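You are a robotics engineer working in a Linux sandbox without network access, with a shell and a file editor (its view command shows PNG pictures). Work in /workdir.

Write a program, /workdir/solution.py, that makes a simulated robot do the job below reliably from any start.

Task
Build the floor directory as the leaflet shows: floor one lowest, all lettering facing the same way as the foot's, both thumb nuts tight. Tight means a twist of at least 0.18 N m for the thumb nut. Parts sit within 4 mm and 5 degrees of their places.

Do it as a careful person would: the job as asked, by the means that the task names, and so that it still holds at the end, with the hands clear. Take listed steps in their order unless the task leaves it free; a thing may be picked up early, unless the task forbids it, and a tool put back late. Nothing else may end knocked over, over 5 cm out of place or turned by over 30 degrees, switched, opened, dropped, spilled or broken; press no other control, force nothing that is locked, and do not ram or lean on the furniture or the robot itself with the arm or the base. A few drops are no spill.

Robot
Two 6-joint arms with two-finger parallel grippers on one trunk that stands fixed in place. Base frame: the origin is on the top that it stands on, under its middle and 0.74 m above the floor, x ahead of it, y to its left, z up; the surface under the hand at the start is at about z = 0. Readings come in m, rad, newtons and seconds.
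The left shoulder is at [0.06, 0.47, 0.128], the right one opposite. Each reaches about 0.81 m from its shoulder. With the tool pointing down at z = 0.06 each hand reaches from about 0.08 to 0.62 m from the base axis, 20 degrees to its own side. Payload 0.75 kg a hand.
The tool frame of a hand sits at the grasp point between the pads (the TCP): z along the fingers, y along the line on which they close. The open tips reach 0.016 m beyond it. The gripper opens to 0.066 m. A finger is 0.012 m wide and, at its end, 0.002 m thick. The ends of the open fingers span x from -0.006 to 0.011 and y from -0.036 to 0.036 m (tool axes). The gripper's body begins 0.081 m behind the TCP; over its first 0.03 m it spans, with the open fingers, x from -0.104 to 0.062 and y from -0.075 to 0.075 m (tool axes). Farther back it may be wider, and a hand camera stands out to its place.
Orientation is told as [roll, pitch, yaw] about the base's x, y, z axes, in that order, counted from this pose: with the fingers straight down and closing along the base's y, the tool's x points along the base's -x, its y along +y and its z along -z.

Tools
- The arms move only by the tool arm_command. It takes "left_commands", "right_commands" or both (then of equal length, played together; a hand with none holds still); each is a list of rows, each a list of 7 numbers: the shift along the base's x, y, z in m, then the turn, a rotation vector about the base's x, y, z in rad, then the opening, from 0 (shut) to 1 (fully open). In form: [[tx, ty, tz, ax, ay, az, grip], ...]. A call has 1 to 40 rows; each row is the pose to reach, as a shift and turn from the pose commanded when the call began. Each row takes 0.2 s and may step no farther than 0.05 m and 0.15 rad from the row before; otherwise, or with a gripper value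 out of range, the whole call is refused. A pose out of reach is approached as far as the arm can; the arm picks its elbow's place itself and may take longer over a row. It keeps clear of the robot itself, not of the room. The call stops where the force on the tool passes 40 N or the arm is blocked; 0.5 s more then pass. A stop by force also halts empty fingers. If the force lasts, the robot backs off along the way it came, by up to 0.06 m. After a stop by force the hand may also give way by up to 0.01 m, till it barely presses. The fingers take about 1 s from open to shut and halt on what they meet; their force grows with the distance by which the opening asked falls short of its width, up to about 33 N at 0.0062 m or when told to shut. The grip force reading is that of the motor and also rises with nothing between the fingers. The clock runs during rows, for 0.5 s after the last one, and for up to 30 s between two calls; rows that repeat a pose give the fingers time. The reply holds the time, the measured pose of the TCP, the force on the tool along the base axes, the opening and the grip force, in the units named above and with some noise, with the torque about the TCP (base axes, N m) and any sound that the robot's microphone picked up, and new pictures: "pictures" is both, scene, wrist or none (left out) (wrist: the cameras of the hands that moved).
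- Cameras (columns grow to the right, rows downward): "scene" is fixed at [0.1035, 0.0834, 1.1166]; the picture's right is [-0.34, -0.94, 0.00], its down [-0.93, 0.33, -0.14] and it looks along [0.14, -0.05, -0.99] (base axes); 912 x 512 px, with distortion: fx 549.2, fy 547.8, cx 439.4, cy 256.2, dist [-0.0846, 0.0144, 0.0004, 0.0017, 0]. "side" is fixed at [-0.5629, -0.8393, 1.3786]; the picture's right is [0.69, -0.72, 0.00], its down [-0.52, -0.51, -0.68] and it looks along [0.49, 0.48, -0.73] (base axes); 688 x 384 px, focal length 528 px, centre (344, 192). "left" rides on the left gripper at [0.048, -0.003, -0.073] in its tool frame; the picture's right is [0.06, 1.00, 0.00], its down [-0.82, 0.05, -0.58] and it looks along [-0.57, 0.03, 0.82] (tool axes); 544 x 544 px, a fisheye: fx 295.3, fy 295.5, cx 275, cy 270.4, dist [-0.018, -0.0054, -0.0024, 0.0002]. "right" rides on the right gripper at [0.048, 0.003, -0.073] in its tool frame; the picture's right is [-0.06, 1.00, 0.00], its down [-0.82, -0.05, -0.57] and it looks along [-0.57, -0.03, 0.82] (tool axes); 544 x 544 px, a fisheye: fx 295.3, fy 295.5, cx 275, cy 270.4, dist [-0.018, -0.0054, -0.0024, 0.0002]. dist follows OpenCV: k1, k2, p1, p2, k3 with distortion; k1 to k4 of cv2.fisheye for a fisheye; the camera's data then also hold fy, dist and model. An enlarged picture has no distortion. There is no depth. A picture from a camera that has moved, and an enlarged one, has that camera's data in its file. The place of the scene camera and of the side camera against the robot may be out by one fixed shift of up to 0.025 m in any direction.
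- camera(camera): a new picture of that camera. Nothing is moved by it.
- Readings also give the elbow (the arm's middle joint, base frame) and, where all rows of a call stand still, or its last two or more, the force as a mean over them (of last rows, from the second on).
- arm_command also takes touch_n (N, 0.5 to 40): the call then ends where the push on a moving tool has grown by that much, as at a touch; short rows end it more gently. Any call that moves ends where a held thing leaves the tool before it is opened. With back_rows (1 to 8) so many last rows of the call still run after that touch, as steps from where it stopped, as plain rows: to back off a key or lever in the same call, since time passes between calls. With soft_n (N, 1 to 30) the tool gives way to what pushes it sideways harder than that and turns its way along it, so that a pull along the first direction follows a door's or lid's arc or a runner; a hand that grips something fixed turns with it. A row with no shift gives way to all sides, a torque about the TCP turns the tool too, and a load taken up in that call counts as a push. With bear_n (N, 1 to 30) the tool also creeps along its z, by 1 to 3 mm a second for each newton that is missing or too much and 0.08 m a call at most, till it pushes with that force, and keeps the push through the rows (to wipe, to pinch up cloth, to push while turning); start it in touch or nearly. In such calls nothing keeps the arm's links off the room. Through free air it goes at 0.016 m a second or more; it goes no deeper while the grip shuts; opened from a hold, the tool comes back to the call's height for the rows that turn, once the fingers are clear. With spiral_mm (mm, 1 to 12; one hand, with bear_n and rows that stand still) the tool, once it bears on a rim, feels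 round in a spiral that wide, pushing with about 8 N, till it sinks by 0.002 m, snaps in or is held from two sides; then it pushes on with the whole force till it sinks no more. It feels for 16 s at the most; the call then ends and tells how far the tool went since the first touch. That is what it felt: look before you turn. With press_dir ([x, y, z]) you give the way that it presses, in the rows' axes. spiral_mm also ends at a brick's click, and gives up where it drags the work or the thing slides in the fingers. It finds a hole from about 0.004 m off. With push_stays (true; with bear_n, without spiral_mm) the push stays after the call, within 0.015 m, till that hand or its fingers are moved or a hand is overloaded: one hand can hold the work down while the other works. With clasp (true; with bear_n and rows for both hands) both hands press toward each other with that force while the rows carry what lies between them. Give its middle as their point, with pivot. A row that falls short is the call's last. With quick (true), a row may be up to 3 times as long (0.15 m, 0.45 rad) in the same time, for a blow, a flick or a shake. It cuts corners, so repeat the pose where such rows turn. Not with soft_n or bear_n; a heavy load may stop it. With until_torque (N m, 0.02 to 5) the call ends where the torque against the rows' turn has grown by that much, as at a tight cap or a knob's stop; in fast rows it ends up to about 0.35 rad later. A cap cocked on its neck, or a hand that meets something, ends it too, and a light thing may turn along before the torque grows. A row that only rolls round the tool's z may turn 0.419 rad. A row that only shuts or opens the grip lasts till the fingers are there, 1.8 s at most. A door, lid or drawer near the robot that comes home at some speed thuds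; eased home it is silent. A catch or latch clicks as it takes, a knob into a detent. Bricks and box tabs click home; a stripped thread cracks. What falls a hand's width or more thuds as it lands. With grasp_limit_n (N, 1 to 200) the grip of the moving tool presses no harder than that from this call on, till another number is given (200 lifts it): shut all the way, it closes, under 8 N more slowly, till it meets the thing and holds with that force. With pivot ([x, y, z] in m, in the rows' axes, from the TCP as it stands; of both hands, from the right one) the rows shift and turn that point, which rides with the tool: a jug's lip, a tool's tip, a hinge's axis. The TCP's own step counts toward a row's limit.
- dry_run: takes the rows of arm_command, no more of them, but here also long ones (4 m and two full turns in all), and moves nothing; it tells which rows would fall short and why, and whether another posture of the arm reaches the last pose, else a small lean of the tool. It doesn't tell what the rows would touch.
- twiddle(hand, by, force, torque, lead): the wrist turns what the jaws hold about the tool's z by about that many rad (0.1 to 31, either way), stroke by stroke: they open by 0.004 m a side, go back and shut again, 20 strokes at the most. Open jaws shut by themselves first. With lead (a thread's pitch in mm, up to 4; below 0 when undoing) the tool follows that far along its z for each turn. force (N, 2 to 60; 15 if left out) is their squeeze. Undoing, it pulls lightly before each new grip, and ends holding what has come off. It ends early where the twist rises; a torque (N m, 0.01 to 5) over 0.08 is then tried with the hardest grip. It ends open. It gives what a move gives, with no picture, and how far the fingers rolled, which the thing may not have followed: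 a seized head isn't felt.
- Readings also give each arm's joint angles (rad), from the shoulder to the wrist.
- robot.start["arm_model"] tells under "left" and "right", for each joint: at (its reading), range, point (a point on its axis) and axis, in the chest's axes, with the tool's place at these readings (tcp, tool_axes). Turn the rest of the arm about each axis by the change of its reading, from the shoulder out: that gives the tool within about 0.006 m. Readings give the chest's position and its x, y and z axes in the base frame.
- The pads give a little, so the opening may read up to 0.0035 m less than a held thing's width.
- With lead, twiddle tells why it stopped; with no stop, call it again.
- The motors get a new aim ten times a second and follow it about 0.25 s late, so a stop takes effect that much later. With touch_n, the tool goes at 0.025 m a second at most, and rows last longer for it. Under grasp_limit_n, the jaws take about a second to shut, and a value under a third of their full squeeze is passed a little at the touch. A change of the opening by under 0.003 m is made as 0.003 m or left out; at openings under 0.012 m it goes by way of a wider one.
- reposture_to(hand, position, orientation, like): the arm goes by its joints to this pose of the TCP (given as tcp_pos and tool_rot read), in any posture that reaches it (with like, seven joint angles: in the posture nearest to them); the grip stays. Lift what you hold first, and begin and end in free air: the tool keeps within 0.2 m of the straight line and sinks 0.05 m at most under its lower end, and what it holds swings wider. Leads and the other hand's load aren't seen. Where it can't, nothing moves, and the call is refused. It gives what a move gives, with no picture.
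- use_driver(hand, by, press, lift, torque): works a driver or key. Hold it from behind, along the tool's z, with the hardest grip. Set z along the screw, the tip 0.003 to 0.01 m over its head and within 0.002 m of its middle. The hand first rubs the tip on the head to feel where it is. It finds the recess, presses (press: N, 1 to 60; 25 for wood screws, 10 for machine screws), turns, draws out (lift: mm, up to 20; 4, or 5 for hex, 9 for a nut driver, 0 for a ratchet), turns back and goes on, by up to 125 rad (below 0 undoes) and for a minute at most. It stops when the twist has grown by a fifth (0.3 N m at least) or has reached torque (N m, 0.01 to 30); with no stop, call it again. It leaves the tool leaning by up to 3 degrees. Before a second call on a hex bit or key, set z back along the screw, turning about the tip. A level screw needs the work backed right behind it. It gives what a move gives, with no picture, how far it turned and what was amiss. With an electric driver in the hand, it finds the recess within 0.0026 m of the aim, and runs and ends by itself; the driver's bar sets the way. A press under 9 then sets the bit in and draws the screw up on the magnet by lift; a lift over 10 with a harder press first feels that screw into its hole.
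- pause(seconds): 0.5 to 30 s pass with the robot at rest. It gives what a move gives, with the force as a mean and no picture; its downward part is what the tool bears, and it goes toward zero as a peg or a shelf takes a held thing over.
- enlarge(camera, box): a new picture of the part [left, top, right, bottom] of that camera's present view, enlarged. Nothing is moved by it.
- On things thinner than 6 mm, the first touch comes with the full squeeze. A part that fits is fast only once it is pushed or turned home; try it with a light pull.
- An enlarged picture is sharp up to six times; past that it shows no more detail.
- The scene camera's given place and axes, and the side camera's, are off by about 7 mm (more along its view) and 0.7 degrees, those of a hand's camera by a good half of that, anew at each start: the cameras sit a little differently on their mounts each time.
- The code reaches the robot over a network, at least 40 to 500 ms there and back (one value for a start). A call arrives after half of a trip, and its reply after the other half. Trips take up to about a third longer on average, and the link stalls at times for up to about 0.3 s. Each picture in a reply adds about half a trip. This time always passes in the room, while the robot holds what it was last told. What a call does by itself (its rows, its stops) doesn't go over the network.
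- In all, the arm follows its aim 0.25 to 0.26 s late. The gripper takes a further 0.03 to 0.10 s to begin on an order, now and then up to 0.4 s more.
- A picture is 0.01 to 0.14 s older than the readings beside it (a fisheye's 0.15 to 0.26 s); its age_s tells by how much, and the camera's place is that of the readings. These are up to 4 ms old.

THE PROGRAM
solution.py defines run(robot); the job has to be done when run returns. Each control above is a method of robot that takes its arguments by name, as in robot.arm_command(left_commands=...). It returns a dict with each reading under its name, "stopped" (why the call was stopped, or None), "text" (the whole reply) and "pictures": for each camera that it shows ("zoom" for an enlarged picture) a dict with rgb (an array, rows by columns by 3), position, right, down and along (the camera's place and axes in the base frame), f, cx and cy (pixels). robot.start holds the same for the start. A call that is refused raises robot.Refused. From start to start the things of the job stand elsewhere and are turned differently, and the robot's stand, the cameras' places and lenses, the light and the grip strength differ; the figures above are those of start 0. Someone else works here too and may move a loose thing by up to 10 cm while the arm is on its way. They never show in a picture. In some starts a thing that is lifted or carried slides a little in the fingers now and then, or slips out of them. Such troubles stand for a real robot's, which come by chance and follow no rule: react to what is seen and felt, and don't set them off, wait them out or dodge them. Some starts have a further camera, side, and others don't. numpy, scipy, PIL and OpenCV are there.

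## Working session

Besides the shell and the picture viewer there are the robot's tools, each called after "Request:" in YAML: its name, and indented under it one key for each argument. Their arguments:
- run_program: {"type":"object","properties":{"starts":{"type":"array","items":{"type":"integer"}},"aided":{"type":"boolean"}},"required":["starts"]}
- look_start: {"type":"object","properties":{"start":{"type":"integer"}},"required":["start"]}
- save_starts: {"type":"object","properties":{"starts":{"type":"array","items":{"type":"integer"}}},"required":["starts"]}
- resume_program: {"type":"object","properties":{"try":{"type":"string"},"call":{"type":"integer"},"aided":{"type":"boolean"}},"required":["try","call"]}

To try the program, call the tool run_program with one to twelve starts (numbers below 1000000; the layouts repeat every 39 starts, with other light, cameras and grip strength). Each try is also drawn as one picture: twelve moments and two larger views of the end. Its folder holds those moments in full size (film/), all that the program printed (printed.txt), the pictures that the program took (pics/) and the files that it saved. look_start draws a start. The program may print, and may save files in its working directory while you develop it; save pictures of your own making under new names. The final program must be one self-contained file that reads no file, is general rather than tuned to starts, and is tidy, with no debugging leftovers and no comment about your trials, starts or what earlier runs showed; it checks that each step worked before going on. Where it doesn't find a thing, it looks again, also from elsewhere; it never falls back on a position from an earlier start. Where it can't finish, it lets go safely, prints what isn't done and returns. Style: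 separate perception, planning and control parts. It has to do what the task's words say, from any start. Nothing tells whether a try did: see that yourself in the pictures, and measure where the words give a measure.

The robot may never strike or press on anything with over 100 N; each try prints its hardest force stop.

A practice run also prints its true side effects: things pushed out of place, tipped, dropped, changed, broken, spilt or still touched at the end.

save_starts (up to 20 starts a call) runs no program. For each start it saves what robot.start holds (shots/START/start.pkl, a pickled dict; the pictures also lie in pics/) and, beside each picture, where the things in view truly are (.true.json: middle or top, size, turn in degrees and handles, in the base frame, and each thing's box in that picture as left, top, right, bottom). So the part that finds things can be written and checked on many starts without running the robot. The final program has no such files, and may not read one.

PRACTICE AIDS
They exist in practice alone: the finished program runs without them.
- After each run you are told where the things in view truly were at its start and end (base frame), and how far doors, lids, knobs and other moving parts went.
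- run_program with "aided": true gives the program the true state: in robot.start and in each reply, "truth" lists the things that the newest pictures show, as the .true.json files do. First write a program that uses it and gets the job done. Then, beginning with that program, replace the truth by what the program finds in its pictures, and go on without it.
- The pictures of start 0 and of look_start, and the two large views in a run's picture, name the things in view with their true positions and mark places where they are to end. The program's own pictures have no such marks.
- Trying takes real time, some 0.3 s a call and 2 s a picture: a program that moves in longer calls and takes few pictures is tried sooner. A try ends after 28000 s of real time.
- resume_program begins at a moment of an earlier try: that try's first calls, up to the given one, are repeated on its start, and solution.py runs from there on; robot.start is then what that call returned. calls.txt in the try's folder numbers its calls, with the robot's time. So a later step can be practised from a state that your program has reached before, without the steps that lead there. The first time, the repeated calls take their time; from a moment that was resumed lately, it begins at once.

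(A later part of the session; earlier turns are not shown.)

```bash
cd /workdir && cat src/k_*.py src/m_*.py; cat dev/hooks.py
```

```text
# ======================================================================================================
# Control
# ======================================================================================================

class Stopped(Trouble):
    """The robot ended a move early."""


class Arm:
    """Moves one arm along true joint angles. The commands lead each joint by its sag and its friction,
    which depend on the side toward which it last moved and are learnt from where it comes to rest."""

    PLAY = np.array([2, 4, 4, 2, 3, 3]) * 0.001

    def __init__(self, robot, world, hand):
        self.robot, self.world, self.hand = robot, world, hand
        self.limb, self.tool = world.limbs[hand], world.tools[hand]
        self.aim, self.aim_known, self.opening = read_pose(robot.start, hand), False, OPENING
        self.side, self.bias, self.reply = np.zeros(6), np.zeros((2, 6)), robot.start

    def call(self, control, **arguments):
        """Gives why the robot ended the call early, if it did; the commanded pose is then no longer known."""
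        self.reply = getattr(self.robot, control)(**arguments)
        self.world.note(self.reply)
        stop = self.reply["stopped"] or ("a row fell short" if "out of reach" in self.reply["text"] else None)
        if stop:
            self.aim, self.aim_known = read_pose(self.reply, self.hand), False
        return stop

    def regain_aim(self):
        """In free air: make the commanded pose known again."""
        if not self.aim_known:
            aim = tool_at(self.hand, self.limb.read + self.lead(self.limb.joints))
            angles = Rotation.from_matrix(aim[:3, :3] @ DOWN).as_euler("xyz")
            try:
                self.aim, self.aim_known, before = aim, True, self.aim
                self.call("reposture_to", hand=self.hand, position=aim[:3, 3].tolist(), orientation=angles.tolist())
            except self.robot.Refused:
                self.aim, self.aim_known = before, False

    def lead(self, q):
        tool, points, _ = arm_chain(self.hand, q)
        lever = norm((tool[:3, 3] - 0.1 * tool[:3, 2] - points[1])[:2])
        back = np.array([-3, -10 - 60 * lever, -15, -2.5, -4, -4]) * 0.001 + self.bias[0]
        forth = np.array([3, 0, -1, 2.5, 4, 4]) * 0.001 + self.bias[1]
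        return back + (forth - back) * (self.side + 1) / 2

    def paced(self, path, pace):
        """The path's joint angles row by row, slower at both ends."""
        dense = np.vstack([path[:1]] + [np.linspace(a, b, 2 + int(norm(b - a) / 0.05))[1:] for a, b in zip(path, path[1:])])
        tools = [tool_at(self.hand, q) for q in dense]
        steps = np.array([difference(b, a) for a, b in zip(tools, tools[1:])])
        rows = np.maximum(np.linalg.norm(steps[:, :3], axis=1) / 0.04, np.linalg.norm(steps[:, 3:], axis=1) / 0.13)
        clock = np.r_[0, np.cumsum(rows / pace + 1e-9)]
        ticks = np.cumsum(np.r_[0.5, np.ones(max(int(np.ceil(clock[-1] - 1)), 0)), 0.5])
        return np.array([np.interp(ticks * clock[-1] / ticks[-1], clock, joint) for joint in dense.T]).T

    def follow(self, path, pace=1.0, free=True, rest=2):
        """Move from the present joint angles along these. Only moves in free air teach the leads."""
        aims, last = [], self.limb.joints
        for q in self.paced([last] + list(path), pace):
            self.side, last = np.clip(self.side + (q - last) / self.PLAY, -1, 1), q
            aims.append(tool_at(self.hand, q - self.limb.offset + self.lead(q)))
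        self.send(aims + aims[-1:] * rest)
        if free and rest:
            error = np.clip(last - self.limb.joints, -0.012, 0.012)
            self.bias = np.clip(self.bias + 0.6 * error * np.maximum(np.outer((-1, 1), self.side), 0), -0.03, 0.03)
            self.aim_known &= norm(self.miss(tool_at(self.hand, last), TIP)) < 0.008

    def send(self, aims, largest_turn=0.147, **options):
        rows = [self.aim]
        for aim in aims:
            last, step = rows[-1], difference(aim, rows[-1])
            count = 1 + int(max(norm(step[:3]) / 0.049, norm(step[3:]) / largest_turn))
            rows += [displaced(last, step * k / count) for k in range(1, count + 1)]
        first = 1
        while first < len(rows):
            moves = [difference(aim, self.aim) for aim in rows[first:first + 40]]
            count = next((k for k, move in enumerate(moves) if norm(move[3:]) > 2.9), len(moves))
            first, self.aim = first + count, rows[first + count - 1]
            commands = [move.tolist() + [self.opening / OPENING] for move in moves[:count]]
            stop = self.call("arm_command", **{self.hand + "_commands": commands}, **options)
            if stop:
                raise Stopped(stop)

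    def roll(self, angle, step, **options):
        """Turn the last joint alone, by this much a row."""
        count = int(np.ceil(abs(angle) / step))
        self.side[5] = np.clip(self.side[5] + angle / self.PLAY[5], -1, 1)
        self.send([self.aim @ frame(rot_z(angle * k / count)) for k in range(1, count + 1)], 0.41, **options)

    def twist(self):
        """The torque that opposes a forward roll."""
        return -float(read_pose(self.reply, self.hand)[:3, 2] @ self.reply[self.hand + "_wrist_torque"])

    def joints_at(self, tool):
        q = joints_for(self.hand, tool @ inverse(self.tool.local), self.limb.joints)
        if q is None or (q - self.limb.offset < JOINT_LOW).any() or (q - self.limb.offset > JOINT_HIGH).any():
            raise NoWay(f"out of the {self.hand} arm's reach")
        return q

    def line(self, *tools, pace=0.5, free=True, rest=2):
        """Move the tool in straight lines through these true poses."""
        path = []
        for a, b in zip((self.tool.pose,) + tools, tools):
            count = 1 + int(norm(difference(b, a) * (1, 1, 1, 0.2, 0.2, 0.2)) / 0.01)
            path += [self.joints_at(between(a, b, k / count)) for k in range(1, count + 1)]
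        self.follow(path, pace, free, rest)

    def miss(self, tool, points):
        """How far points that ride with the tool lie from where they would at this pose of it."""
        return apply(self.tool.pose, points) - apply(tool, points)

    def settle(self, tool, points, across=0.001, height=0.002, tries=4):
        """Move to a pose until points that ride with the tool are there, in plan and in height."""
        for _ in range(tries):
            self.regain_aim()
            self.line(tool)
            miss = self.miss(tool, points)
            if np.linalg.norm(miss[:, :2], axis=1).max() < across and np.abs(miss[:, 2]).max() < height:
                return True
        return False

    def grip(self, opening, force=200):
        self.opening = float(np.clip(opening, 0, OPENING))
        self.send([self.aim], grasp_limit_n=force)


# ======================================================================================================
# Control: carrying out the matings
# ======================================================================================================

def spots(centres, half):
    return (np.array(centres, float)[:, None] + BOX_CORNERS * half).reshape(-1, 3)


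class Fitter:
    """One hand takes its load through a mating while the other one's camera watches. Each kind of mating tells
    what there is to watch (outlook), what the load is aimed at (targets), and makes attempts to get it in."""

    def __init__(self, crew, mating):
        self.crew, self.world, self.mating, self.thing, self.foot = crew, crew.world, mating, mating.thing, mating.foot
        self.hand, self.variant = self.fetch()
        self.arm, self.watcher = crew.arms[self.hand], other_hand(self.hand)
        self.start, self.seat = mating.path(self.variant)[0], mating.seat(self.variant)
        self.sights, self.distance, self.wish = self.outlook()
        crew.seats[self.thing] = self.seat

    def fetch(self):
        return self.crew.bring(self.thing, self.mating)

    def work(self):
        self.crew.survey.follow_moves(self.crew.eyes.picture("scene"))
        self.crew.go(self.hand, self.tool_for(self.start))
        self.post_watcher()
        for _ in range(5):
            self.thing.loosen(SLIDE)
            self.measure()
            if self.thing.shape in LETTERING and self.crew.survey.orient(self.crew.views[self.watcher], self.thing):
                raise Trouble(f"the {self.thing.name} is held the wrong way round")
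            with contextlib.suppress(Stopped, Lost):
                if self.attempt() and self.is_in():
                    break
            self.withdraw()
        else:
            raise Trouble(f"the {self.thing.name} does not go into its place")
        self.release()
        if self.crew.look(self.watcher, [self.foot, self.thing])[1] is False:
            raise Lost(self.thing)

    def tool_for(self, pose):
        return self.mating.anchor(self.variant) @ pose @ inverse(self.thing.local)

    def place(self):
        """The load's pose in the foot's frame."""
        return inverse(self.mating.anchor(self.variant)) @ self.thing.pose

    def postures(self):
        tools = self.mating.tools(self.variant, self.crew.held(self.hand))
        return [q for q in (posture(self.hand, tool) for tool in tools) if q is not None]

    def watch(self, wish):
        return self.crew.watch(self.watcher, apply(self.foot.pose, self.sights), self.distance, wish, self.postures())

    def post_watcher(self):
        if not self.watch(self.wish):
            self.crew.park(self.watcher, ask=False)
            self.watcher = "scene"

    def measure(self):
        """Both cameras find the load and what it is aimed at. The hand sees a board edge-on, so there it comes second."""
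        box = np.vstack([apply(self.foot.pose, spots(self.sights, 0.03)), self.thing.pose[:3, 3]])
        looks = [(self.hand, None), (self.watcher, box)][::-1 if self.thing.shape in BOARDS else 1]
        found = np.array([self.crew.look(camera, self.targets() + [self.thing], points) for camera, points in looks], bool)
        if not found[:, :-1].any():
            raise Lost(self.foot)
        if not found[:, -1].any():
            raise Lost(self.thing)

    def pin_down(self, points, limit):
        """Measure, and once more from the side if that leaves a point of the load in doubt along one line."""
        self.measure()
        doubt = max((self.world.belief.worst(self.thing, self.target_near(point), point) for point in points), key=norm)
        if norm(doubt) > limit and self.watcher in HANDS:
            front = self.world.limbs[self.watcher].joints
            if self.watch(lambda ray: 0.3 * self.wish(ray) + 10 * (ray @ unit(doubt)) ** 2):
                self.measure()
                self.crew.travel(self.watcher, front, ask=False)

    def target_near(self, point):
        return min(self.targets(), key=lambda target: norm((target.pose[:3, 3] - apply(self.thing.pose, point))[:2]))

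    def hover(self, pose, points, across=0.001, height=0.002):
        """Come to rest in free air with these points of the load in their places."""
        return self.arm.settle(self.tool_for(pose), apply(self.thing.local, points), across, height)

    def slide(self, *poses, pace=0.12):
        """Move in touch with the work; gives by how much the load stays above the last pose."""
        self.arm.line(*[self.tool_for(pose) for pose in poses], pace=pace, free=False, rest=1)
        return self.place()[2, 3] - poses[-1][2, 3]

    def press(self, pose):
        """Slide to a pose, and aim lower if the arm's friction keeps the load above it."""
        high = self.slide(pose)
        if high > 0.0015:
            self.slide(raised(pose, -min(high, 0.004)))
        return self.place()[2, 3] - pose[2, 3]

    def off(self, pose, points):
        """Look, after a touch that may have turned the load in the fingers, how far its points lie from a pose's."""
        self.thing.loosen(spread(1.2, (2, 3, 1)))
        self.measure()
        return apply(self.place(), points) - apply(pose, points)

    def is_in(self):
        place = inverse(self.mating.anchor(self.variant)) @ self.foot.pose @ self.mating.entered(self.variant)
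        return (np.abs(self.off(place, self.ENDS)) < self.TOLERANCE).all()

    def withdraw(self):
        self.slide(raised(self.place(), max(self.start[2, 3] - self.place()[2, 3], 0.002)), pace=0.25)
        self.arm.regain_aim()
        self.thing.loosen(spread(1.2, (2, 3, 1)))
        if not self.crew.grips(self.hand):
            raise Lost(self.thing)
        self.arm.line(self.tool_for(self.start))

    def release(self):
        self.thing.attach(self.foot, self.mating.entered(self.variant), self.PLAY)
        self.crew.let_go(self.hand, self.crew.widths[self.hand], self.mating.retreat(self.arm.tool.pose))


class PostFitter(Fitter):
    PLAY, ENDS, TOLERANCE = spread((0.4, 0.4, 0.3), (0.3, 0.3, 1)), [0.02 * EZ], (0.004, 0.004, 0.007)

    def outlook(self):
        return spots([(self.seat[0, 3], 0, FOOT_TOP + 0.006)], (0.0125, 0.0125, 0.005)), 0.2, dipping(35)

    def targets(self):
        return [self.foot]

    def attempt(self):
        stage, lean, inset = functools.partial(self.mating.stage, self.variant), self.mating.LEAN, self.mating.INSET
        corner = [POST_HALF * self.variant[1]]
        self.hover(stage(lean, inset, -0.005), corner, 0.002)
        self.pin_down(corner, 0.0012)
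        self.hover(stage(lean, inset, 0.0015), corner, 0.0025, 0.001)
        self.press(stage(lean, 0.001, 0.004))
        self.press(stage(lean, -0.006, 0.0075))
        for share, depth in ((0.7, 0.009), (0.35, 0.012), (0, 0.016)):
            if self.press(stage(share * lean, -0.008, depth)) > 0.006:
                return False
        self.slide(stage(0, -0.002, 0.021))
        return self.press(raised(self.seat, -0.001)) < 0.004


class SlatFitter(Fitter):
    PLAY, ENDS, TOLERANCE = spread((0.8, 0.5, 0.5), (1, 0.2, 0.2)), along_x((-SLAT_HALF, SLAT_HALF), 0, 0), (0.005, 0.005, 0.01)

    def outlook(self):
        sights = spots(along_x((-0.095, 0.095), 0, POST_TOP + 0.02), (0.002, 0.012, 0.015))
        return sights, 0.22, looking(self.foot.pose[:3, 1] - 0.5 * EZ)

    def targets(self):
        return self.mating.posts()

    def attempt(self):
        stage, roll, inset = functools.partial(self.mating.stage, self.variant), self.mating.ROLL, self.mating.INSET
        ends, entered = self.ENDS, shift(z=POST_TOP - 0.014)
        self.hover(stage(roll, inset, -0.026), ends)
        self.pin_down(ends, 0.0013)
        self.hover(stage(roll, inset, -0.003), ends, 0.0008)
        self.press(stage(roll, inset, 0.003))
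        if self.press(stage(roll, -0.002, 0.0045)) > 0.0045:
            return False
        self.slide(stage(0.6 * roll, -0.003, 0.007))
        self.slide(stage(0.25 * roll, -0.003, 0.01), entered)
        if (np.abs(self.off(entered, ends)) > (0.005, 0.004, 0.007)).any():
            return False
        self.slide(raised(self.seat, 0.004), pace=0.3)
        return self.press(raised(self.seat, -0.001)) < 0.005
< truncated lines 301-334 >
...]

    def postures(self):
        return [np.r_[self.arm.limb.joints[:5], roll] for roll in self.ROLLS[::2]]

    def attempt(self):
        tip, mouth = STUD_TIP - POST_LENGTH - RAIL_THICKNESS, self.ENDS
        self.hover(raised(self.seat, tip + 0.006), mouth)
        self.pin_down(mouth, 0.0007)
        self.hover(raised(self.seat, tip + 0.002), mouth, 0.0006, 0.0015)
        return self.press(raised(self.seat, THREAD_LENGTH)) < 0.004

    def release(self):
        self.thing.attach(self.foot, self.mating.entered(self.variant), self.PLAY)
        self.screw_down()

    def screw_down(self):
        """Long strokes with a light grip run the nut down. A firm grip would tip the frame wherever the fingers
        stand askew to the stud, so the strokes that tighten it keep to the rolls at which they close level."""
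        axis, idle, resisted, wanted = self.arm.tool.pose[:3, 2], [], False, self.TIGHT
        long, level = self.stroke_ends(1.0), self.stroke_ends(0.09)
        for _ in range(40):
            firm = resisted or self.height() < 0.0002
            first, last = level if firm else long
            self.take_hold(first + (self.arm.limb.joints[5] - first + 0.3) % (np.pi / 4) - 0.3, axis, 200 if firm else self.LIGHT)
            start, resisted = self.arm.limb.joints[5], False
            brisk = 0 if firm else np.clip(self.height() / THREAD_PITCH * 2 * np.pi - 5, 0, last - start)
            try:
                self.arm.roll(brisk, 0.3, until_torque=0.15)
                self.arm.roll(last - start - brisk, 0.08, until_torque=0.1)
                resisted = self.arm.twist() > 0.2
                idle += [] if resisted else [self.arm.twist()]
            except Stopped:
                resisted = True
            if firm and self.tighten(np.clip(np.median(idle or [0.1]), 0.08, 0.15), wanted, last + 0.2):
                self.crew.tight.add(self.thing)
                return self.crew.let_go(self.hand, 2 * NUT_RADIUS, self.mating.retreat(self.arm.tool.pose))
            wanted = max(wanted - 0.02 * (firm and resisted), 0.22)
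            resisted = resisted and (not firm or self.height() < 0.001)
            self.thing.local = raised(self.thing.local, -THREAD_PITCH * (self.arm.limb.joints[5] - start) / (2 * np.pi))
        raise Trouble(f"the {self.thing.name} does not get tight")

    def height(self):
        return self.thing.local[2, 3] - self.world.thing("rail").local[2, 3] - RAIL_THICKNESS

    def stroke_ends(self, slant):
        """The longest range of the wrist's roll in which the hand touches nothing and closes with little slant."""
        room, q = Room(self.world, self.hand, self.OPEN, self.mating.built()), self.arm.limb.joints
        blocked = [roll for roll in self.ROLLS if room.clearance(np.r_[q[:5], roll]) < 0.002]
        rolls = np.arange(max([roll + 0.25 for roll in blocked if roll < q[5]], default=self.ROLLS[0]),
                          min([roll - 0.25 for roll in blocked if roll > q[5]], default=self.ROLLS[-1]), 0.05)
        level = [abs(tool_at(self.hand, np.r_[q[:5], roll])[2, 1]) < slant for roll in rolls]
        runs = [[roll for roll, _ in run] for fit, run in itertools.groupby(zip(rolls, level), lambda item: item[1]) if fit]
        longest = max(runs, key=len, default=[q[5]])
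        return min(longest[0], longest[-1] - 0.8), longest[-1]

    def take_hold(self, roll, axis, force):
        """Open, draw back, roll the wrist back, centre the fingers on the nut and shut them."""
        arm = self.arm
        arm.grip(self.OPEN)
        arm.regain_aim()
        arm.line(backed(arm.tool.pose, np.clip(0.026 - apply(inverse(arm.tool.pose) @ self.thing.pose, 0.0105 * EZ)[2], 0, 0.016)), rest=0)
        arm.roll(roll - arm.limb.joints[5], 0.4)
        self.foot.loosen(spread((1, 1, 0), (0, 0, 0.3)))
        self.thing.loosen(spread((0.5, 0.5, 0.1), 0.2))
        self.measure()
        rotation = turn(np.cross(arm.tool.pose[:3, 2], axis)) @ arm.tool.pose[:3, :3]
        tool = frame(rotation, apply(self.thing.pose, 0.0105 * EZ) - rotation @ self.GRIP)
        arm.settle(tool, [self.GRIP], 0.0009, 0.0013, tries=6)
        arm.grip(0, force)
        if arm.limb.gap < 0.02:
            raise Lost(self.thing)

    def tighten(self, friction, wanted, last):
        """Small turns until the twist is there. It dips while the fingers slip to the next flats."""
        twists = []
        while self.arm.limb.joints[5] < last and self.arm.limb.gap > 0.02:
            self.arm.roll(0.035, 0.035)
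            twists.append(self.arm.twist() - friction)
            if len(twists) > 1 and min(twists[-2:]) > wanted:
                return True
            if len(twists) > 9 and max(twists[-10:]) < 0.09:
                break
        return False


class NutTightener(NutFitter):
    """Screws down a nut that already sits on its stud."""

    def fetch(self):
        options = [(cost, variant, hand, grasp) for hand in HANDS
                   for (cost, variant), grasp in zip(self.mating.options(hand, GRASPS[NUT]), GRASPS[NUT])]
        _, variant, hand, grasp = min(options, key=lambda option: option[0])
        self.crew.go(hand, self.mating.tools(variant, grasp)[-1], self.OPEN)
        self.crew.arms[hand].line(backed(self.crew.arms[hand].tool.pose, -0.008))
        return hand, variant

    def work(self):
        self.post_watcher()
        self.screw_down()


class PlateFitter(Fitter):
    PLAY, ENDS, TOLERANCE = spread((0.8, 0.8, 0.3), (4, 0.2, 0.3)), along_x((-PLATE_HALF, PLATE_HALF), 0, 0), (0.003, 0.003, 0.004)

    def outlook(self):
        sights = spots(along_x((-0.07, 0.07), 0, POST_TOP + 0.03), (0.002, 0.006, 0.008))
        return sights, 0.2, looking(self.foot.pose[:3, 1] - 0.7 * EZ)

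    def targets(self):
        return [self.world.thing("rail")]

    def attempt(self):
        stage, ends = functools.partial(self.mating.stage, self.variant), self.ENDS
        self.hover(stage(1, 0.0035, -0.005), ends, 0.0015)
        self.pin_down(ends, 0.0013)
        self.press(stage(1, 0.0035, 0.004))
        self.press(stage(1, -0.002, 0.005))
        self.slide(stage(0.5, -0.002, 0.006), stage(0, -0.001, 0.009))
        return self.press(raised(self.seat, -0.001)) < 0.005




# ---- development hooks (not part of the final program) ----
import pickle,time,glob,io,os,sys,traceback
_SH={n:v for n,v in list(globals().items()) if isinstance(v,Shape)}
_G=globals(); _T0=time.time(); _LOG=open('log.txt','w',buffering=1); np.set_printoptions(precision=1,suppress=True,linewidth=220)
class _Rob:
    def __init__(s,r,n=0): s.r=r; s.start=r.start; s.Refused=r.Refused; s.n=n; s.t=r.start['time_s']; s.last=r.start; s.truth=None
    def __getattr__(s,n):
        def f(**k):
            if STOPAT and s.n>=STOPAT: raise RuntimeError('STOPAT')
            try: r=getattr(s.r,n)(**k)
            except s.Refused as e: s.n+=1; log('REFUSED',n,e); raise
            s.n+=1; s.t=r.get('time_s',s.t); s.last=r
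            if r.get('truth'): s.truth=r['truth']
            if r.get('stopped') or n=='twiddle': log('STOP' if r.get('stopped') else 'CALL',n,r.get('stopped'),r['text'][:300].replace('\n',' | ') if n!='arm_command' else '')
            for l in r['text'].split('\n'):
                if n in('arm_command','pause','reposture_to') and (VERBOSE or not l.startswith(('time_s','left_','right_','chest')) and 'joints allow' not in l): log('TEXT',l[:250])
            return r
        return f
def log(*a): print(f'{ROB.n:4d} {ROB.t:6.1f}',*a,file=_LOG)
class _P(pickle.Pickler):
    def persistent_id(s,o):
        if isinstance(o,_Rob): return 'ROB'
        if isinstance(o,Shape):
            for n,v in _SH.items():
                if v is o: return n
        if isinstance(o,type) and _G.get(o.__name__) is o and o.__module__==Shape.__module__: return o.__name__
class _U(pickle.Unpickler):
    def persistent_load(s,n): return ROB if n=='ROB' else _G[n]
def _vstate(s): return {k:v for k,v in s.__dict__.items() if k not in ('tone','logs')}
View.__getstate__=_vstate
def checkpoint(tag):
    for a in JOB.crew.arms.values(): a.reply={k:v for k,v in a.reply.items() if k!='pictures'}
    JOB.crew.views={k:v for k,v in JOB.crew.views.items() if 0}; tr=JOB.__dict__.pop('troubles')
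    c=JOB.crew.survey.card; JOB.crew.survey.card=None if 'survey' in JOB.done else c
    _P(open(f'ck_{ROB.n:04d}_{ROB.t:.1f}.pkl','wb')).dump(JOB); JOB.crew.survey.card=c; JOB.troubles=tr; log('CHECKPOINT',tag,f'real {time.time()-_T0:.0f}')
def _canvas(view): return (255*(view.rgb[...,::-1]/255)**.75).astype(np.uint8)
def _dots(im,px,color):
    for u in px: cv2.circle(im,(int(u[0]*16),int(u[1]*16)),11,color,-1,cv2.LINE_AA,4)
_fit=Eyes.fit
def _fit2(s,view,body,*a,**k):
    f=_fit(s,view,body,*a,**k)
    if not hasattr(view,'im'): view.im=_canvas(view); view.n=ROB.n
    if f.count: _dots(view.im,Fit.outline(view,f.shape,f.pose,f.hidden,7)[1],(0,255,0) if f.match>.6 else (0,0,255))
    cv2.imwrite(f'o_{view.n:04d}.jpg',view.im,[1,88]); m=f.root@f.x
    log(f'  fit {view.camera:5s} {body.name:11s} n={f.count:3d} m={f.match:.2f} |x|={norm(f.x):.1f}',m[:3]*1e3,m[3:]/DEG)
    return f
Eyes.fit=_fit2
def _wrap(cls,name,before=None,after=None):
    old=getattr(cls,name)
    def f(s,*a,**k):
        if before: before(s,*a,**k)
        r=old(s,*a,**k)
        if after: after(s,r,*a,**k)
        return r
    setattr(cls,name,f)
def _gs(g): return f'pad{apply(g.pose,PAD)*1e3} z{g.pose[:3,2].round(2).tolist()} x{g.pose[:3,0].round(1).tolist()}'
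def _place(T): return f'{T[:3,3]*1e3} {turn_vector(T)/DEG}'
def _force(a): return np.array(a.reply.get(a.hand+'_ft_force',(0,0,0)))
_wrap(Crew,'close_on',lambda s,h,t,g,**k:log('CLOSE_ON',h,t.name,_gs(g)),lambda s,r,h,t,g,**k:log(' held',_gs(s.held(h)),'gap',round(s.arms[h].limb.gap*1e3,1)))
_wrap(Crew,'travel',None,lambda s,r,h,q,*a,**k:log(' travel',h,s.arms[h].tool.pose[:3,3]*1e3,'err',difference(tool_at(h,q),s.arms[h].tool.pose)[:3]*1e3))
_wrap(Crew,'bring',None,lambda s,r,*a:(log('BROUGHT',r),checkpoint('brought')))
_wrap(Fitter,'measure',None,lambda s,r,*a,**k:log(' measured',_place(s.place()),'sd',(lambda J:np.sqrt(np.diag(J@s.world.belief.cov@J.T)))(s.world.belief.relation(s.thing,s.foot))*1e3,s.world.load(s.hand) and _gs(s.crew.held(s.hand))))
_wrap(Fitter,'hover',None,lambda s,r,p,pts,*a,**k:log(' hover',r,(apply(s.place(),pts)-apply(p,pts)).ravel()*1e3,'F',_force(s.arm)))
def _slid(s,r,*p,**k):
    d=difference(s.place(),p[-1]); log(' slide',d[:3]*1e3,d[3:]/DEG,'F',_force(s.arm))
    if PEEK: peek(s)
    if SNAP and s.thing.shape is not POST: s.crew.eyes.robot.enlarge(camera=s.watcher,box=s.crew.eyes._box(s.watcher,apply(s.foot.pose,(s.sights[:,None]+.02*BOX_CORNERS).reshape(-1,3))) or [40,40,500,500])
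_wrap(Fitter,'slide',None,_slid)
_steps=Job.steps
def _steps2(s):
    for name,step in _steps(s):
        if name in s.done: continue
        log('STEP',name); yield name,step
        checkpoint('after '+name); 0
        if name==UNTIL: return
Job.steps=_steps2
def peek(s):
    global log
    w=s.world; saved=pickle.loads(pickle.dumps([w.belief.cov]+[getattr(m,'local',getattr(m,'offset',None)) for m in w.belief.members])); L=log; log=lambda *a:None
    s.thing.loosen(spread(1,1.5)); l0=s.thing.local.copy(); s.crew.look(s.watcher,s.targets()+[s.thing],apply(s.foot.pose,spots(s.sights,.03))); log=L
    if s.thing.shape is POST: c=POST_HALF*s.variant[1]; d=(apply(inverse(s.seat)@s.place(),c)-c-(0,0,.028))*1e3*(*-s.variant[1][:2],1)
    else: d=_place(s.place())
    log('   PEEK',d,'inhand',difference(s.thing.local,l0)[3:]/DEG)
    w.belief.cov=saved[0]
    for m,v in zip(w.belief.members,saved[1:]): setattr(m,'local' if hasattr(m,'local') else 'offset',v)
_wrap(Belief,'worst',None,lambda s,r,b,o,p:log('  worst',o.name,r*1e3))
def _rolled(a,r,ang,step,**k): ang>0 and log(f' roll {ang:.2f} q6 {a.limb.read[5]:.3f} lag {joints_for(a.hand,a.aim,a.limb.read)[5]-a.limb.read[5]:.3f} twist {a.twist():.2f} gap {a.limb.gap*1e3:.1f}',apply(a.tool.pose,NutFitter.GRIP)*1e3,[(x['centre'],x['yaw']) for x in ROB.truth or [] if x['name']=='thumb nut' and x['centre'][2]>.1])
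_wrap(Arm,'roll',None,_rolled)
_wrap(NutFitter,'take_hold',None,lambda s,r,*a:log(' hold',apply(inverse(s.arm.tool.pose)@s.thing.pose,.0105*EZ)*1e3,f'height {s.height()*1e3:.1f} tilt {180-lean_of(s.arm.tool.pose)/DEG:.1f} force {a[2]}',apply(s.arm.tool.pose,s.GRIP)*1e3))
_wrap(Eyes,'catch_up',None,lambda s,r,v,b:log('  CATCHUP',b.name,r))
_wrap(Fitter,'withdraw',lambda s:(log('WITHDRAW'),print('retry',s.thing.name,end='; ')))
_LAST=['']
def _tinit(s,m): Exception.__init__(s,m); _LAST[0]=m; log('TROUBLE',m,[f.name for f in traceback.extract_stack()[-9:-1] if f.name not in ('f','__init__')])
Trouble.__init__=_tinit
_wrap(Recovery,'clear_up',lambda s,d,p:(log('RECOVER',[t.name for t in d]),print('recover',_LAST[0][:60],ROB.n,end='; '),checkpoint('trouble')),lambda s,r,*a:log('RECOVERED'))
_wrap(Survey,'relocate',None,lambda s,r,v,t,reach:log(' RELOCATE',v.camera,t.name,r,_place(t.pose)))
_wrap(Survey,'orient',None,lambda s,r,v,t:r and log(' REORIENT',t.name))
_wrap(Survey,'slots_off',None,lambda s,r,v,t:r[1,3] and log(' SLOTS_OFF',r[1,3]))
_wrap(Survey,'lose',lambda s,t:log(' LOSE',t.name,_place(t.pose)))
_wrap(Fitter,'off',None,lambda s,r,*a:log(' off',r.ravel()*1e3))
_ink=ink
def ink(w,v,t,T,p):
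    r=_ink(w,v,t,T,p); _INK.append(r*1e3); return r
_INK=[]; _lw=lettered_way
def lettered_way(w,v,t):
    _INK.clear(); r=_lw(w,v,t); log('  ink',t.name,' '.join('-' if x!=x else f'{x:.0f}' for x in _INK)); return r
_wrap(Job,'last_look',None,lambda s,r:[log(' FINAL',t.name,_place(t.local)) for t in s.world.riders(s.world.thing('foot'))[1:]])
_wrap(Arm,'follow',None,lambda s,r,p,*a,**k:LEADS and log('  follow',s.hand,'err',difference(tool_at(s.hand,p[-1]),s.tool.pose)[:3]*1e3,'q',np.round(p[-1],2).tolist(),'dq',(p[-1]-s.limb.joints)*1e3,'aim-read',(joints_for(s.hand,s.aim,s.limb.read)-s.limb.read)*1e3,'side',s.side,'bias',s.bias.ravel()*1e3))
VERBOSE=False; LEADS=False; STOPAT=None
SNAP=False; UNTIL=None; PEEK=False
def run(robot):
    global ROB,JOB
    ROB=_Rob(robot); t=robot.start['time_s']
    if t>0:
        start=os.path.basename(os.getcwd()).split('_')[1]
        F=sorted(glob.glob(f'/workdir/runs/*_{start}*/ck_*.pkl'),key=lambda f:(round(abs(float(f.split('_')[-1][:-4])-t),1),[-ord(c) for c in f]))
        ROB.n=int(F[0].split('_')[-2]); JOB=_U(open(F[0],'rb')).load(); log('RESUMED',F[0],t)
    else: JOB=Job(ROB)
    c=JOB.crew; c.survey.__dict__.pop('astray',None); JOB.troubles=(Trouble,ROB.Refused,np.linalg.LinAlgError)
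    for o,k,v in ((c,'views',{}),(c,'shunned',[]),(c.survey,'dismissed',[]),(c,'seats',{t:t.local for t in JOB.world.things})): o.__dict__.setdefault(k,v)
    try: JOB.work()
    except Exception as e:
        log(traceback.format_exc()); print('FAILED',repr(e))
        if not isinstance(e,RuntimeError): JOB.give_up()
    print('done',JOB.done[-1:],ROB.n,round(ROB.t)); log('END',f'real {time.time()-_T0:.0f}')
```

```bash
cd /workdir && cat src/h_*.py src/i_*.py
```

```text
# ======================================================================================================
# Planning: room for the arms
# ======================================================================================================

class Trouble(Exception):
    """A step did not work out."""


class NoWay(Trouble):
    """An arm can't get to where it should."""


class Lost(Trouble):
    """A thing is not where it was believed to be."""

    def __init__(self, thing):
        super().__init__(f"the {thing.name} is not where it should be")
        self.thing = thing


POSTURE_LOW = np.array([-2.6, -1.6, 0.42, -2.9, 0.22, -2.95])
POSTURE_HIGH = np.array([2.6, 1.1, 2.95, 2.9, 2.1, 2.95])
FIXTURES = [(shift(0, 0, 0.6), np.array([0.045, 0.045, 0.6])), (shift(0.8, 0, 0.5), np.array([0.05, 1, 0.5])),
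            (shift(-0.3, 0, 0.5), np.array([0.05, 1, 0.5])), (shift(0, 0.9, 0.5), np.array([1, 0.05, 0.5])),
            (shift(0, -0.9, 0.5), np.array([1, 0.05, 0.5]))]
PLINTHS = [(shift(0.03, 0.47 * side, 0.04), np.array([0.1, 0.075, 0.04])) for side in (-1, 1)]
# The robot refuses poses in which these balls of a hand (tool's frame) meet those of its arm's root (from the shoulder).
GUARDED_HAND = MM * np.array([(0, 33, -7, 135), (0, -33, -7, 135), (-11, 0, -112, 199)])
GUARDED_ROOT = MM * np.array([(13, 0, -99, 0), (0, 0, 0, -63)])


def other_hand(hand):
    return HANDS[hand == "left"]


def posture(hand, tool):
    """Joint angles for a pose of the tool, away from the limits and singularities; else None."""
    q = joints_for(hand, tool)
    return q if q is not None and (q > POSTURE_LOW).all() and (q < POSTURE_HIGH).all() else None


def strain(q):
    """How near a posture is to full stretch, a straight wrist or a joint's limit."""
    limits = np.minimum(q - POSTURE_LOW, POSTURE_HIGH - q).min()
    return (0.45 / (q[2] - 0.197)) ** 4 + (0.35 / q[4]) ** 2 + 0.05 / (limits + 0.05) + 0.1 * q[3] ** 2


def bulk_balls(shape):
    """Balls that enclose a long thing, in its own frame."""
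    balls = []
    for pose, half in shape.blocks:
        axis = int(half.argmax())
        radius = norm(np.delete(half, axis))
        for along in np.linspace(-1, 1, 1 + int(1.6 * half[axis] / radius)) * max(half[axis] - radius / 2, 0):
            balls.append(np.r_[apply(pose, along * np.eye(3)[axis]), radius])
    return np.array(balls)


def ball_gap(these, those):
    return (np.linalg.norm(these[:, None, :3] - those[:, :3], axis=-1) - these[:, 3:] - those[:, 3]).min()


class Room:
    """What one arm has to keep clear of. The fingers may come near the things in touching, and the table,
    unless touching is None; the things in without are left out; so is the other arm if alone."""

    def __init__(self, world, hand, gap=None, touching=None, without=(), alone=False):
        self.hand, other, load = hand, other_hand(hand), world.load(hand)
        self.balls = hand_balls(world.limbs[hand].gap if gap is None else gap)
        self.touching = touching is not None
        if load and load not in without and not self.touching:
            self.balls = np.vstack([self.balls, moved_balls(load.local, bulk_balls(load.shape))])
        things = [t for t in world.things if t is not load and t not in without and not (alone and t is world.load(other))]
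        blocks = [(t.pose @ pose, half, t in (touching or ())) for t in things for pose, half in t.shape.blocks]
        blocks += [(pose, half, False) for pose, half in FIXTURES + PLINTHS]
        backs = np.array([inverse(pose) for pose, _, _ in blocks])
        self.turns, self.shifts = backs[:, :3, :3].reshape(-1, 3).T, backs[:, :3, 3].ravel()
        self.halves = np.array([half for _, half, _ in blocks]).ravel()
        self.excused = np.zeros((len(self.balls) + 9, len(blocks)))
        self.excused[:FINGERS] = [near for _, _, near in blocks]
        self.excused[-3:, -len(PLINTHS):] = 1
        self.root, self.offset = moved_balls(shift(*SHOULDER[hand]), GUARDED_ROOT), world.limbs[hand].offset
        self.others = None if alone else world.arm_balls(other)

    def apart(self, balls):
        outside = np.maximum(np.abs(balls[:, :3] @ self.turns + self.shifts) - self.halves, 0)
        return np.sqrt((outside ** 2).reshape(len(balls), -1, 3).sum(-1)) - balls[:, 3:]

    def spare(self, shape, pose):
        """The room round a thing that is held at this pose."""
        balls = moved_balls(pose, bulk_balls(shape))
        return min(self.apart(balls).min(), (balls[:, 2] - balls[:, 3]).min())

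    def clearance(self, q):
        tool, points, _ = arm_chain(self.hand, q)
        links, hand = link_balls(points), moved_balls(tool, self.balls)
        balls = np.vstack([hand, links[:9]])
        apart = self.apart(balls) + self.excused
        low = balls[FINGERS * self.touching:]
        guarded = moved_balls(tool_at(self.hand, q - self.offset), GUARDED_HAND)
        least = min(apart.min(), (low[:, 2] - low[:, 3]).min(), ball_gap(hand, links[7:]), ball_gap(guarded, self.root))
        return least if self.others is None else min(least, ball_gap(balls, self.others))

    def cost(self, tools, least):
        """The hardship of holding the tool at all these poses; infinite if one is out of reach or too tight."""
        postures = list(itertools.takewhile(lambda q: q is not None, (posture(self.hand, tool) for tool in tools)))
        if len(postures) < len(tools) or np.abs(np.diff(postures, axis=0)).max(initial=0) > 1.5:
            return np.inf
        tightest = np.inf
        for q in postures:
            tightest = min(tightest, self.clearance(q))
            if tightest < least:
                return np.inf
        return max(strain(q) for q in postures) + (0.012 / (tightest + 0.002)) ** 2


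class Route:
    """A way through joint space that keeps a margin, which shrinks near ends that lie in tight places."""

    MARGIN, LEVERS = 0.03, np.array([0.55, 0.55, 0.45, 0.3, 0.3, 0.15])

    def __init__(self, room, start, goal):
        self.room, self.start, self.goal = room, start, goal
        self.ends = [(q, room.clearance(q) - 0.004) for q in (start, goal)]

    def length(self, a, b):
        return np.linalg.norm((b - a) * self.LEVERS, axis=-1)

    def slack(self, q):
        return self.room.clearance(q) - min(self.MARGIN, *(near + 0.12 * self.length(q, end) for end, near in self.ends))

    def advance(self, a, b):
        """How far, as a share, the straight way from a to b is free."""
        length, done, safe = self.length(a, b) + 1e-9, 0.0, 0.0
        while True:
            slack = self.slack(a + (b - a) * min(done, 1))
            if slack < 0:
                return safe
            if done >= 1:
                return 1.0
            safe, done = done, done + max(0.7 * slack, 0.008) / length

    def find(self):
        if self.advance(self.start, self.goal) == 1:
            return [self.start, self.goal]
        random = np.random.default_rng(0)
        trees = [([self.start], [None]), ([self.goal], [None])]
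        for attempt in range(1200):
            width = np.array([0.4, 0.4, 0.4, 0.25, 0.25, 0.3]) * (0.6 + attempt / 400)
            target = self.start + (self.goal - self.start) * random.uniform() + width * random.normal(size=6)
            target = np.clip(target - (0, 0.2, 0, 0, 0, 0), POSTURE_LOW, POSTURE_HIGH)
            for nodes, parents in trees[::(-1) ** attempt]:
                nearest = int(self.length(np.array(nodes), target).argmin())
                share = self.advance(nodes[nearest], target)
                if share == 0:
                    break
                target = nodes[nearest] + share * (target - nodes[nearest])
                nodes.append(target)
                parents.append(nearest)
            if self.length(trees[0][0][-1], trees[1][0][-1]) < 1e-9:
                return self.shortened(self.branch(*trees[0])[::-1] + self.branch(*trees[1])[1:], random)
        return None

    @staticmethod
    def branch(nodes, parents):
        numbers = [len(nodes) - 1]
        while parents[numbers[-1]] is not None:
            numbers.append(parents[numbers[-1]])
        return [nodes[number] for number in numbers]

    def shortened(self, path, random):
        for _ in range(40):
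            if len(path) < 3:
                break
            i, j = sorted(random.choice(len(path) - 1, 2, replace=False))
            a, b = (path[k] + (path[k + 1] - path[k]) * random.uniform() for k in (i, j))
            if self.advance(a, b) == 1:
                path = path[:i + 1] + [a, b] + path[j + 1:]
        return path


def viewing_pose(hand, point, bearing, elevation, distance):
    """The tool's pose from which its camera sees a point above the fingertips."""
    rotation = rot_z(bearing) @ rot_y(elevation + 18 * DEG - np.pi / 2) @ DOWN
    ray = np.array([np.cos(elevation) * np.cos(bearing), np.cos(elevation) * np.sin(bearing), -np.sin(elevation)])
    return frame(rotation, point - distance * ray - rotation @ camera_mount(hand)[:3, 3])


def parking_pose(hand):
    return frame(DOWN, (0.34, 0.56 if hand == "left" else -0.56, 0.32))


# ======================================================================================================
# Planning: grasps and changes of grasp
# ======================================================================================================

PAD = np.array([0.0035, 0.0, 0.012])
Grasp = collections.namedtuple("Grasp", "pose width cost")


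def pinches(points, closing, approach, tilts, width, pad=PAD, cost=0.0):
    """Grasps at points of a thing that close along one of its axes, and come along another or tilted from it."""
    grasps = []
    for point, side, tilt in itertools.product(points, (1, -1), tilts):
        y, z = side * closing, turn(tilt * DEG * side * closing) @ approach
        rotation = np.c_[np.cross(y, z), y, z]
        grasps.append(Grasp(frame(rotation, point - rotation @ pad), width, cost + (tilt / 45) ** 2))
    return grasps


def board_grasps(half, height):
    places, tilts = np.array([-1, -0.6, -0.2, -0.1, 0, 0.1, 0.2, 0.6, 1]) * (half - 0.018), (-42, -30, -20, -12, 0, 12, 20, 30, 42)
    grasps = pinches(along_x(places, 0, height - 0.012), EY, -EZ, tilts, THICKNESS)
    for side in (-1, 1):
        grasps += pinches(along_x(places[::4], -side * 0.0023, height / 2), EZ, side * EY, (-20, 0, 20), height, cost=2)
    return grasps + pinches(along_x(places[::4], 0, 0.012), EY, EZ, (-30, 0, 30), THICKNESS, cost=2)


def post_grasps():
    grasps, tilts = [], (-80, -60, -45, -30, -15, 0, 15, 30, 45, 60, 80)
    for closing, across, cost in ((EY, EX, 0), (EX, EY, 0.5)):
        grasps += pinches([(POST_LENGTH - 0.015) * EZ], closing, -EZ, tilts, 2 * POST_HALF, cost=cost)
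        for side in (-1, 1):
            grasps += pinches([0.06 * EZ, 0.11 * EZ], closing, side * across, (-25, 0, 25), 2 * POST_HALF, cost=2)
    return grasps


def rail_grasps():
    places = np.array([-0.09, -0.06, -0.03, 0, 0.03, 0.06, 0.09])
    grasps = pinches(along_x(places, 0, 0.007), EY, -EZ, (-35, -20, 0, 20, 35), 0.026)
    grasps += pinches(along_x(places[::3], 0, 0.003), EY, EZ, (-25, 0, 25), 0.026, cost=2)
    for side in (-1, 1):
        grasps += pinches(along_x(places[1::2], 0, 0.01), EZ, side * EY, (-25, 0, 25), RAIL_HEIGHT, cost=2)
    return grasps


def nut_grasps():
    grasps, pad = [], np.array([0, 0, 0.012])
    for bearing in np.arange(0, np.pi, np.pi / 6):
        closing = rot_z(bearing) @ EY
        grasps += pinches([0.011 * EZ], closing, -EZ, (-15, -10, -5, 0, 5, 10, 15), 2 * NUT_RADIUS, pad)
        grasps += pinches([0.011 * EZ], closing, -EZ, (-45, -30, 30, 45), 2 * NUT_RADIUS)
        grasps += pinches([0.011 * EZ], closing, EZ, (0,), 2 * NUT_RADIUS, pad, cost=2)
    return grasps


GRASPS = {SLAT: board_grasps(SLAT_HALF, SLAT_HEIGHT), PLATE: board_grasps(PLATE_HALF, PLATE_HEIGHT),
          POST: post_grasps(), RAIL: rail_grasps(), NUT: nut_grasps()}


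def open_gap(width):
    """The opening with which the fingers go round a thing of this width."""
    return min(width + (0.012 if width < 0.01 else 0.018), OPENING)


def backed(tool, distance):
    return tool @ shift(z=-distance)


def crowding(grasps, others):
    """For each pair of grasps on one thing, the hardship of two hands holding it so; infinite where they clash."""
    these, those = (np.array([moved_balls(g.pose, hand_balls(open_gap(g.width))) for g in group]) for group in (grasps, others))
    gaps = np.array([(np.linalg.norm(those[:, :, None, :3] - balls[:, :3], axis=-1) - those[..., 3:] - balls[:, 3]).min((1, 2))
                     for balls in these])
    return np.where(gaps > 0.003, 2 + (0.06 / np.maximum(gaps, 0.003)) ** 1.5, np.inf)


@functools.lru_cache(maxsize=None)
def crowding_table(shape):
    return crowding(GRASPS[shape], GRASPS[shape])


def droop(shape, grasp):
    """The hardship of carrying a thing by a point far from its middle."""
    return (norm((apply(grasp.pose, PAD) - middle_of(shape))[:2]) / 0.1) ** 2


HOVER, LIFT = 0.06, 0.045


def picking_room(world, thing, hand, width):
    near = world.riders(thing.parent if thing.parent in world.things else thing)
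    return Room(world, hand, open_gap(width), touching=near, alone=True)


def picking_cost(room, pose, grasp):
    tool = pose @ grasp.pose
    if tool[2, 2] > -0.15 or apply(tool, TIP)[2] < 0.0005:
        return np.inf
    return room.cost([tool, backed(tool, HOVER), raised(tool, LIFT)], 0.003)


def free_places(world, shape, rest):
    """For each spot on the table, the poses in which a shape could rest there clear of the other things."""
    balls = moved_balls(rest, bulk_balls(shape))
    for spot in itertools.product(np.arange(0.12, 0.53, 0.04), np.arange(-0.44, 0.45, 0.04)):
        poses = [flat_pose(*spot, yaw) for yaw in np.arange(0, 2 * np.pi, np.pi / 4)]
        points = np.array([apply(pose, balls[:, :3]) for pose in poses])
        gaps = np.min([footprint_gap(thing, points) - balls[:, 3] for thing in world.standing()], axis=(0, 2))
        yield [pose @ rest for pose, gap, inside in zip(poses, gaps, points[..., 0].min(1) > 0.08) if gap > 0.028 and inside]


def resting_place(world, hand, held):
    """The pose in which a hand can most easily set its load down on the table; None if there is none."""
    thing = world.load(hand)
    room = picking_room(world, thing, hand, held.width)
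    block, half = thing.shape.blocks[0]
    faces = [rot_x(k * np.pi / 2) for k in range(4)] + [rot_y(k * np.pi / 2) for k in (-1, 1)]
    rests = [frame(face, np.abs(face[2]) @ half * EZ) @ inverse(block) for face in faces if (face @ held.pose[:3, 2])[2] < -0.5]
    poses = [pose for rest in rests for poses in free_places(world, thing.shape, rest) for pose in poses]
    costs = [picking_cost(room, pose, held) for pose in poses]
    return poses[int(np.argmin(costs))] if min(costs, default=np.inf) < np.inf else None


class Transfer:
    """Plans how a thing gets into a hand that holds it fit for its mating: by picking it up, by handing it over,
    and by setting it down for a fresh grasp. The worth of a grasp is the hardship that is left from it on."""

    RELAY = 12.0

    def __init__(self, world, thing, mating):
        self.world, self.thing, self.mating, self.grasps = world, thing, mating, GRASPS[thing.shape]
        own = np.array([grasp.cost + droop(thing.shape, grasp) for grasp in self.grasps])
        self.final = {hand: own + [cost for cost, _ in mating.options(hand, self.grasps)] for hand in HANDS}
        self.worth = dict(self.final)
        if thing.shape is NUT:
            upright = np.array([grasp.pose[2, 2] < -0.6 for grasp in self.grasps])
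            relayed = np.where(upright, own + self.RELAY + min(costs.min() for costs in self.final.values()), np.inf)
            self.worth = {hand: np.minimum(self.worth[hand], relayed) for hand in HANDS}
        for _ in range(4):
            self.worth = {hand: np.minimum(self.worth[hand], own + (crowding_table(thing.shape) + self.worth[other_hand(hand)]).min(1))
                          for hand in HANDS}

    def pick(self, shunned):
        """The hand and the grasp with which to pick the thing up from where it rests; those that failed count less."""
        best, best_cost, rooms = None, np.inf, functools.lru_cache(None)(functools.partial(picking_room, self.world, self.thing))
        for worth, hand, number in sorted((w, hand, n) for hand in HANDS for n, w in enumerate(self.worth[hand])):
            if worth >= best_cost:
                break
            grasp = self.grasps[number]
            cost = worth + picking_cost(rooms(hand, grasp.width), self.thing.pose, grasp)
            cost += 3 * sum(hand == h and grasp is g for h, g in shunned)
            if cost < best_cost:
                best, best_cost = (hand, grasp), cost
        if best is None:
            raise Trouble(f"no way to pick up the {self.thing.name}")
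        return best

    def change_cost(self, hand, held):
        """The hardship that is left if the thing first goes to another grasp."""
        costs = [(crowding([held], self.grasps)[0] + self.worth[other_hand(hand)]).min()]
        if self.thing.shape is NUT:
            costs.append(self.RELAY + min(final.min() for final in self.final.values()))
        return min(costs)

    def handover(self, giver, held):
        """The other hand's grasp and the pose in the air at which it takes the thing over; None if there is none."""
        taker, costs = other_hand(giver), crowding([held], self.grasps)[0] + self.worth[other_hand(giver)]
        rooms = {hand: Room(self.world, hand, OPENING, without=[self.thing], alone=True) for hand in HANDS}
        best, best_cost = None, np.inf
        for number in np.argsort(costs)[:12]:
            grasps = {giver: held, taker: self.grasps[number]}
            for pose, hardship in self.meeting_poses(grasps["left"].pose, grasps["right"].pose):
                if costs[number] + hardship < best_cost:
                    tools = {hand: pose @ grasps[hand].pose for hand in HANDS}
                    cost = costs[number] + hardship
                    for hand in HANDS:
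                        if cost < best_cost:
                            cost += rooms[hand].cost([tools[hand], backed(tools[hand], HOVER)], 0.02)
                    if cost < best_cost and self.arms_apart(tools) and rooms[giver].spare(self.thing.shape, pose) > 0.03:
                        best, best_cost = (self.grasps[number], pose), cost
        return best

    def arms_apart(self, tools):
        left, right = (self.world.arm_balls(hand, posture(hand, tools[hand]), 0.0) for hand in HANDS)
        hand = FINGERS + len(HAND_BALLS)
        return min(ball_gap(left[hand:], right), ball_gap(left, right[hand:])) > 0.03

    @staticmethod
    def meeting_poses(left, right):
        """Poses of the thing that bring two grasps between the arms, each with a hardship."""
        wrists = [apply(tool, (0, 0, -HAND_LENGTH)) for tool in (left, right)]
        middle = (left[:3, 3] + right[:3, 3]) / 2
        across, under = unit(wrists[0] - wrists[1]), middle - (wrists[0] + wrists[1]) / 2
        under = under - across * (under @ across)
        under = unit(under) if norm(under) > 0.01 else unit(np.cross(across, left[:3, 1]))
        level = np.array([np.cross(under, across), across, -under])
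        for x, y, z, pitch in itertools.product((0.2, 0.28, 0.36), (-0.08, 0, 0.08), (0.14, 0.22, 0.31), (0, -25, -50)):
            rotation = rot_y(pitch * DEG) @ level
            yield frame(rotation, np.array([x, y, z]) - rotation @ middle), 2 * z + (pitch / 50) ** 2

    def relay(self, hand, held):
        """A free spot on the table at which to set the thing down, so that a better grasp can be had."""
        rooms = {name: picking_room(self.world, self.thing, name, held.width) for name in HANDS}
        goals = sorted((cost, h, n) for h in HANDS for n, cost in enumerate(self.final[h]) if cost < np.inf)[:12]
        best, best_cost = None, np.inf
        for poses in filter(None, free_places(self.world, self.thing.shape, np.eye(4))):
            give, pose = min(((picking_cost(rooms[hand], pose, held), pose) for pose in poses), key=lambda item: item[0])
            for cost, taker, number in goals:
                for turned in poses[::2] if give + cost < best_cost else ():
                    total = give + cost + picking_cost(rooms[taker], turned, self.grasps[number])
                    if total < best_cost:
                        best, best_cost = pose, total
        return best


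# ======================================================================================================
# Planning: viewpoints
# ======================================================================================================

def viewpoint(world, eyes, hand, points, distance, wish, keep_off=()):
    """Joint angles from which a hand's camera shows the points; wish(ray) is the hardship of looking along a ray.
    The other arm needs room for the postures in keep_off. None if there is no such place."""
    room, centre, options = Room(world, hand, OPENING), points.mean(0), []
    room.others = np.vstack([room.others] + [world.arm_balls(other_hand(hand), q) for q in keep_off])
    for bearing, elevation, stretch in itertools.product(np.arange(-180, 180, 15), (5, 20, 35, 50, 65, 80), (0.8, 1, 1.3, 1.7)):
        tool = viewing_pose(hand, centre, bearing * DEG, elevation * DEG, stretch * distance)
        q = posture(hand, tool)
        if q is not None:
            ray = unit(centre - apply(tool, camera_mount(hand)[:3, 3]))
            way = np.abs(q - world.limbs[hand].joints).max()
            options.append((0.3 * strain(q) + 4 * np.log(stretch) ** 2 + wish(ray) + 0.3 * way, q))
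    best, best_cost = None, np.inf
    for cost, q in sorted(options, key=lambda option: option[0]):
        if cost >= best_cost:
            break
        if room.clearance(q) > 0.03:
            with world.supposing(hand, q):
                share = eyes.shown(hand, points).mean()
            if share > 0 and cost + 8 * (1 - share) < best_cost:
                best, best_cost = q, cost + 8 * (1 - share)
    return best


def looking(direction, weight=3.0, either_way=False):
    """A wish for the line of sight."""
    def wish(ray):
        along = ray @ unit(direction)
        return weight * (1 - (abs(along) if either_way else along))

    return wish


def dipping(degrees, weight=6.0):
    return lambda ray: weight * (np.arcsin(-ray[2]) - degrees * DEG) ** 2
```

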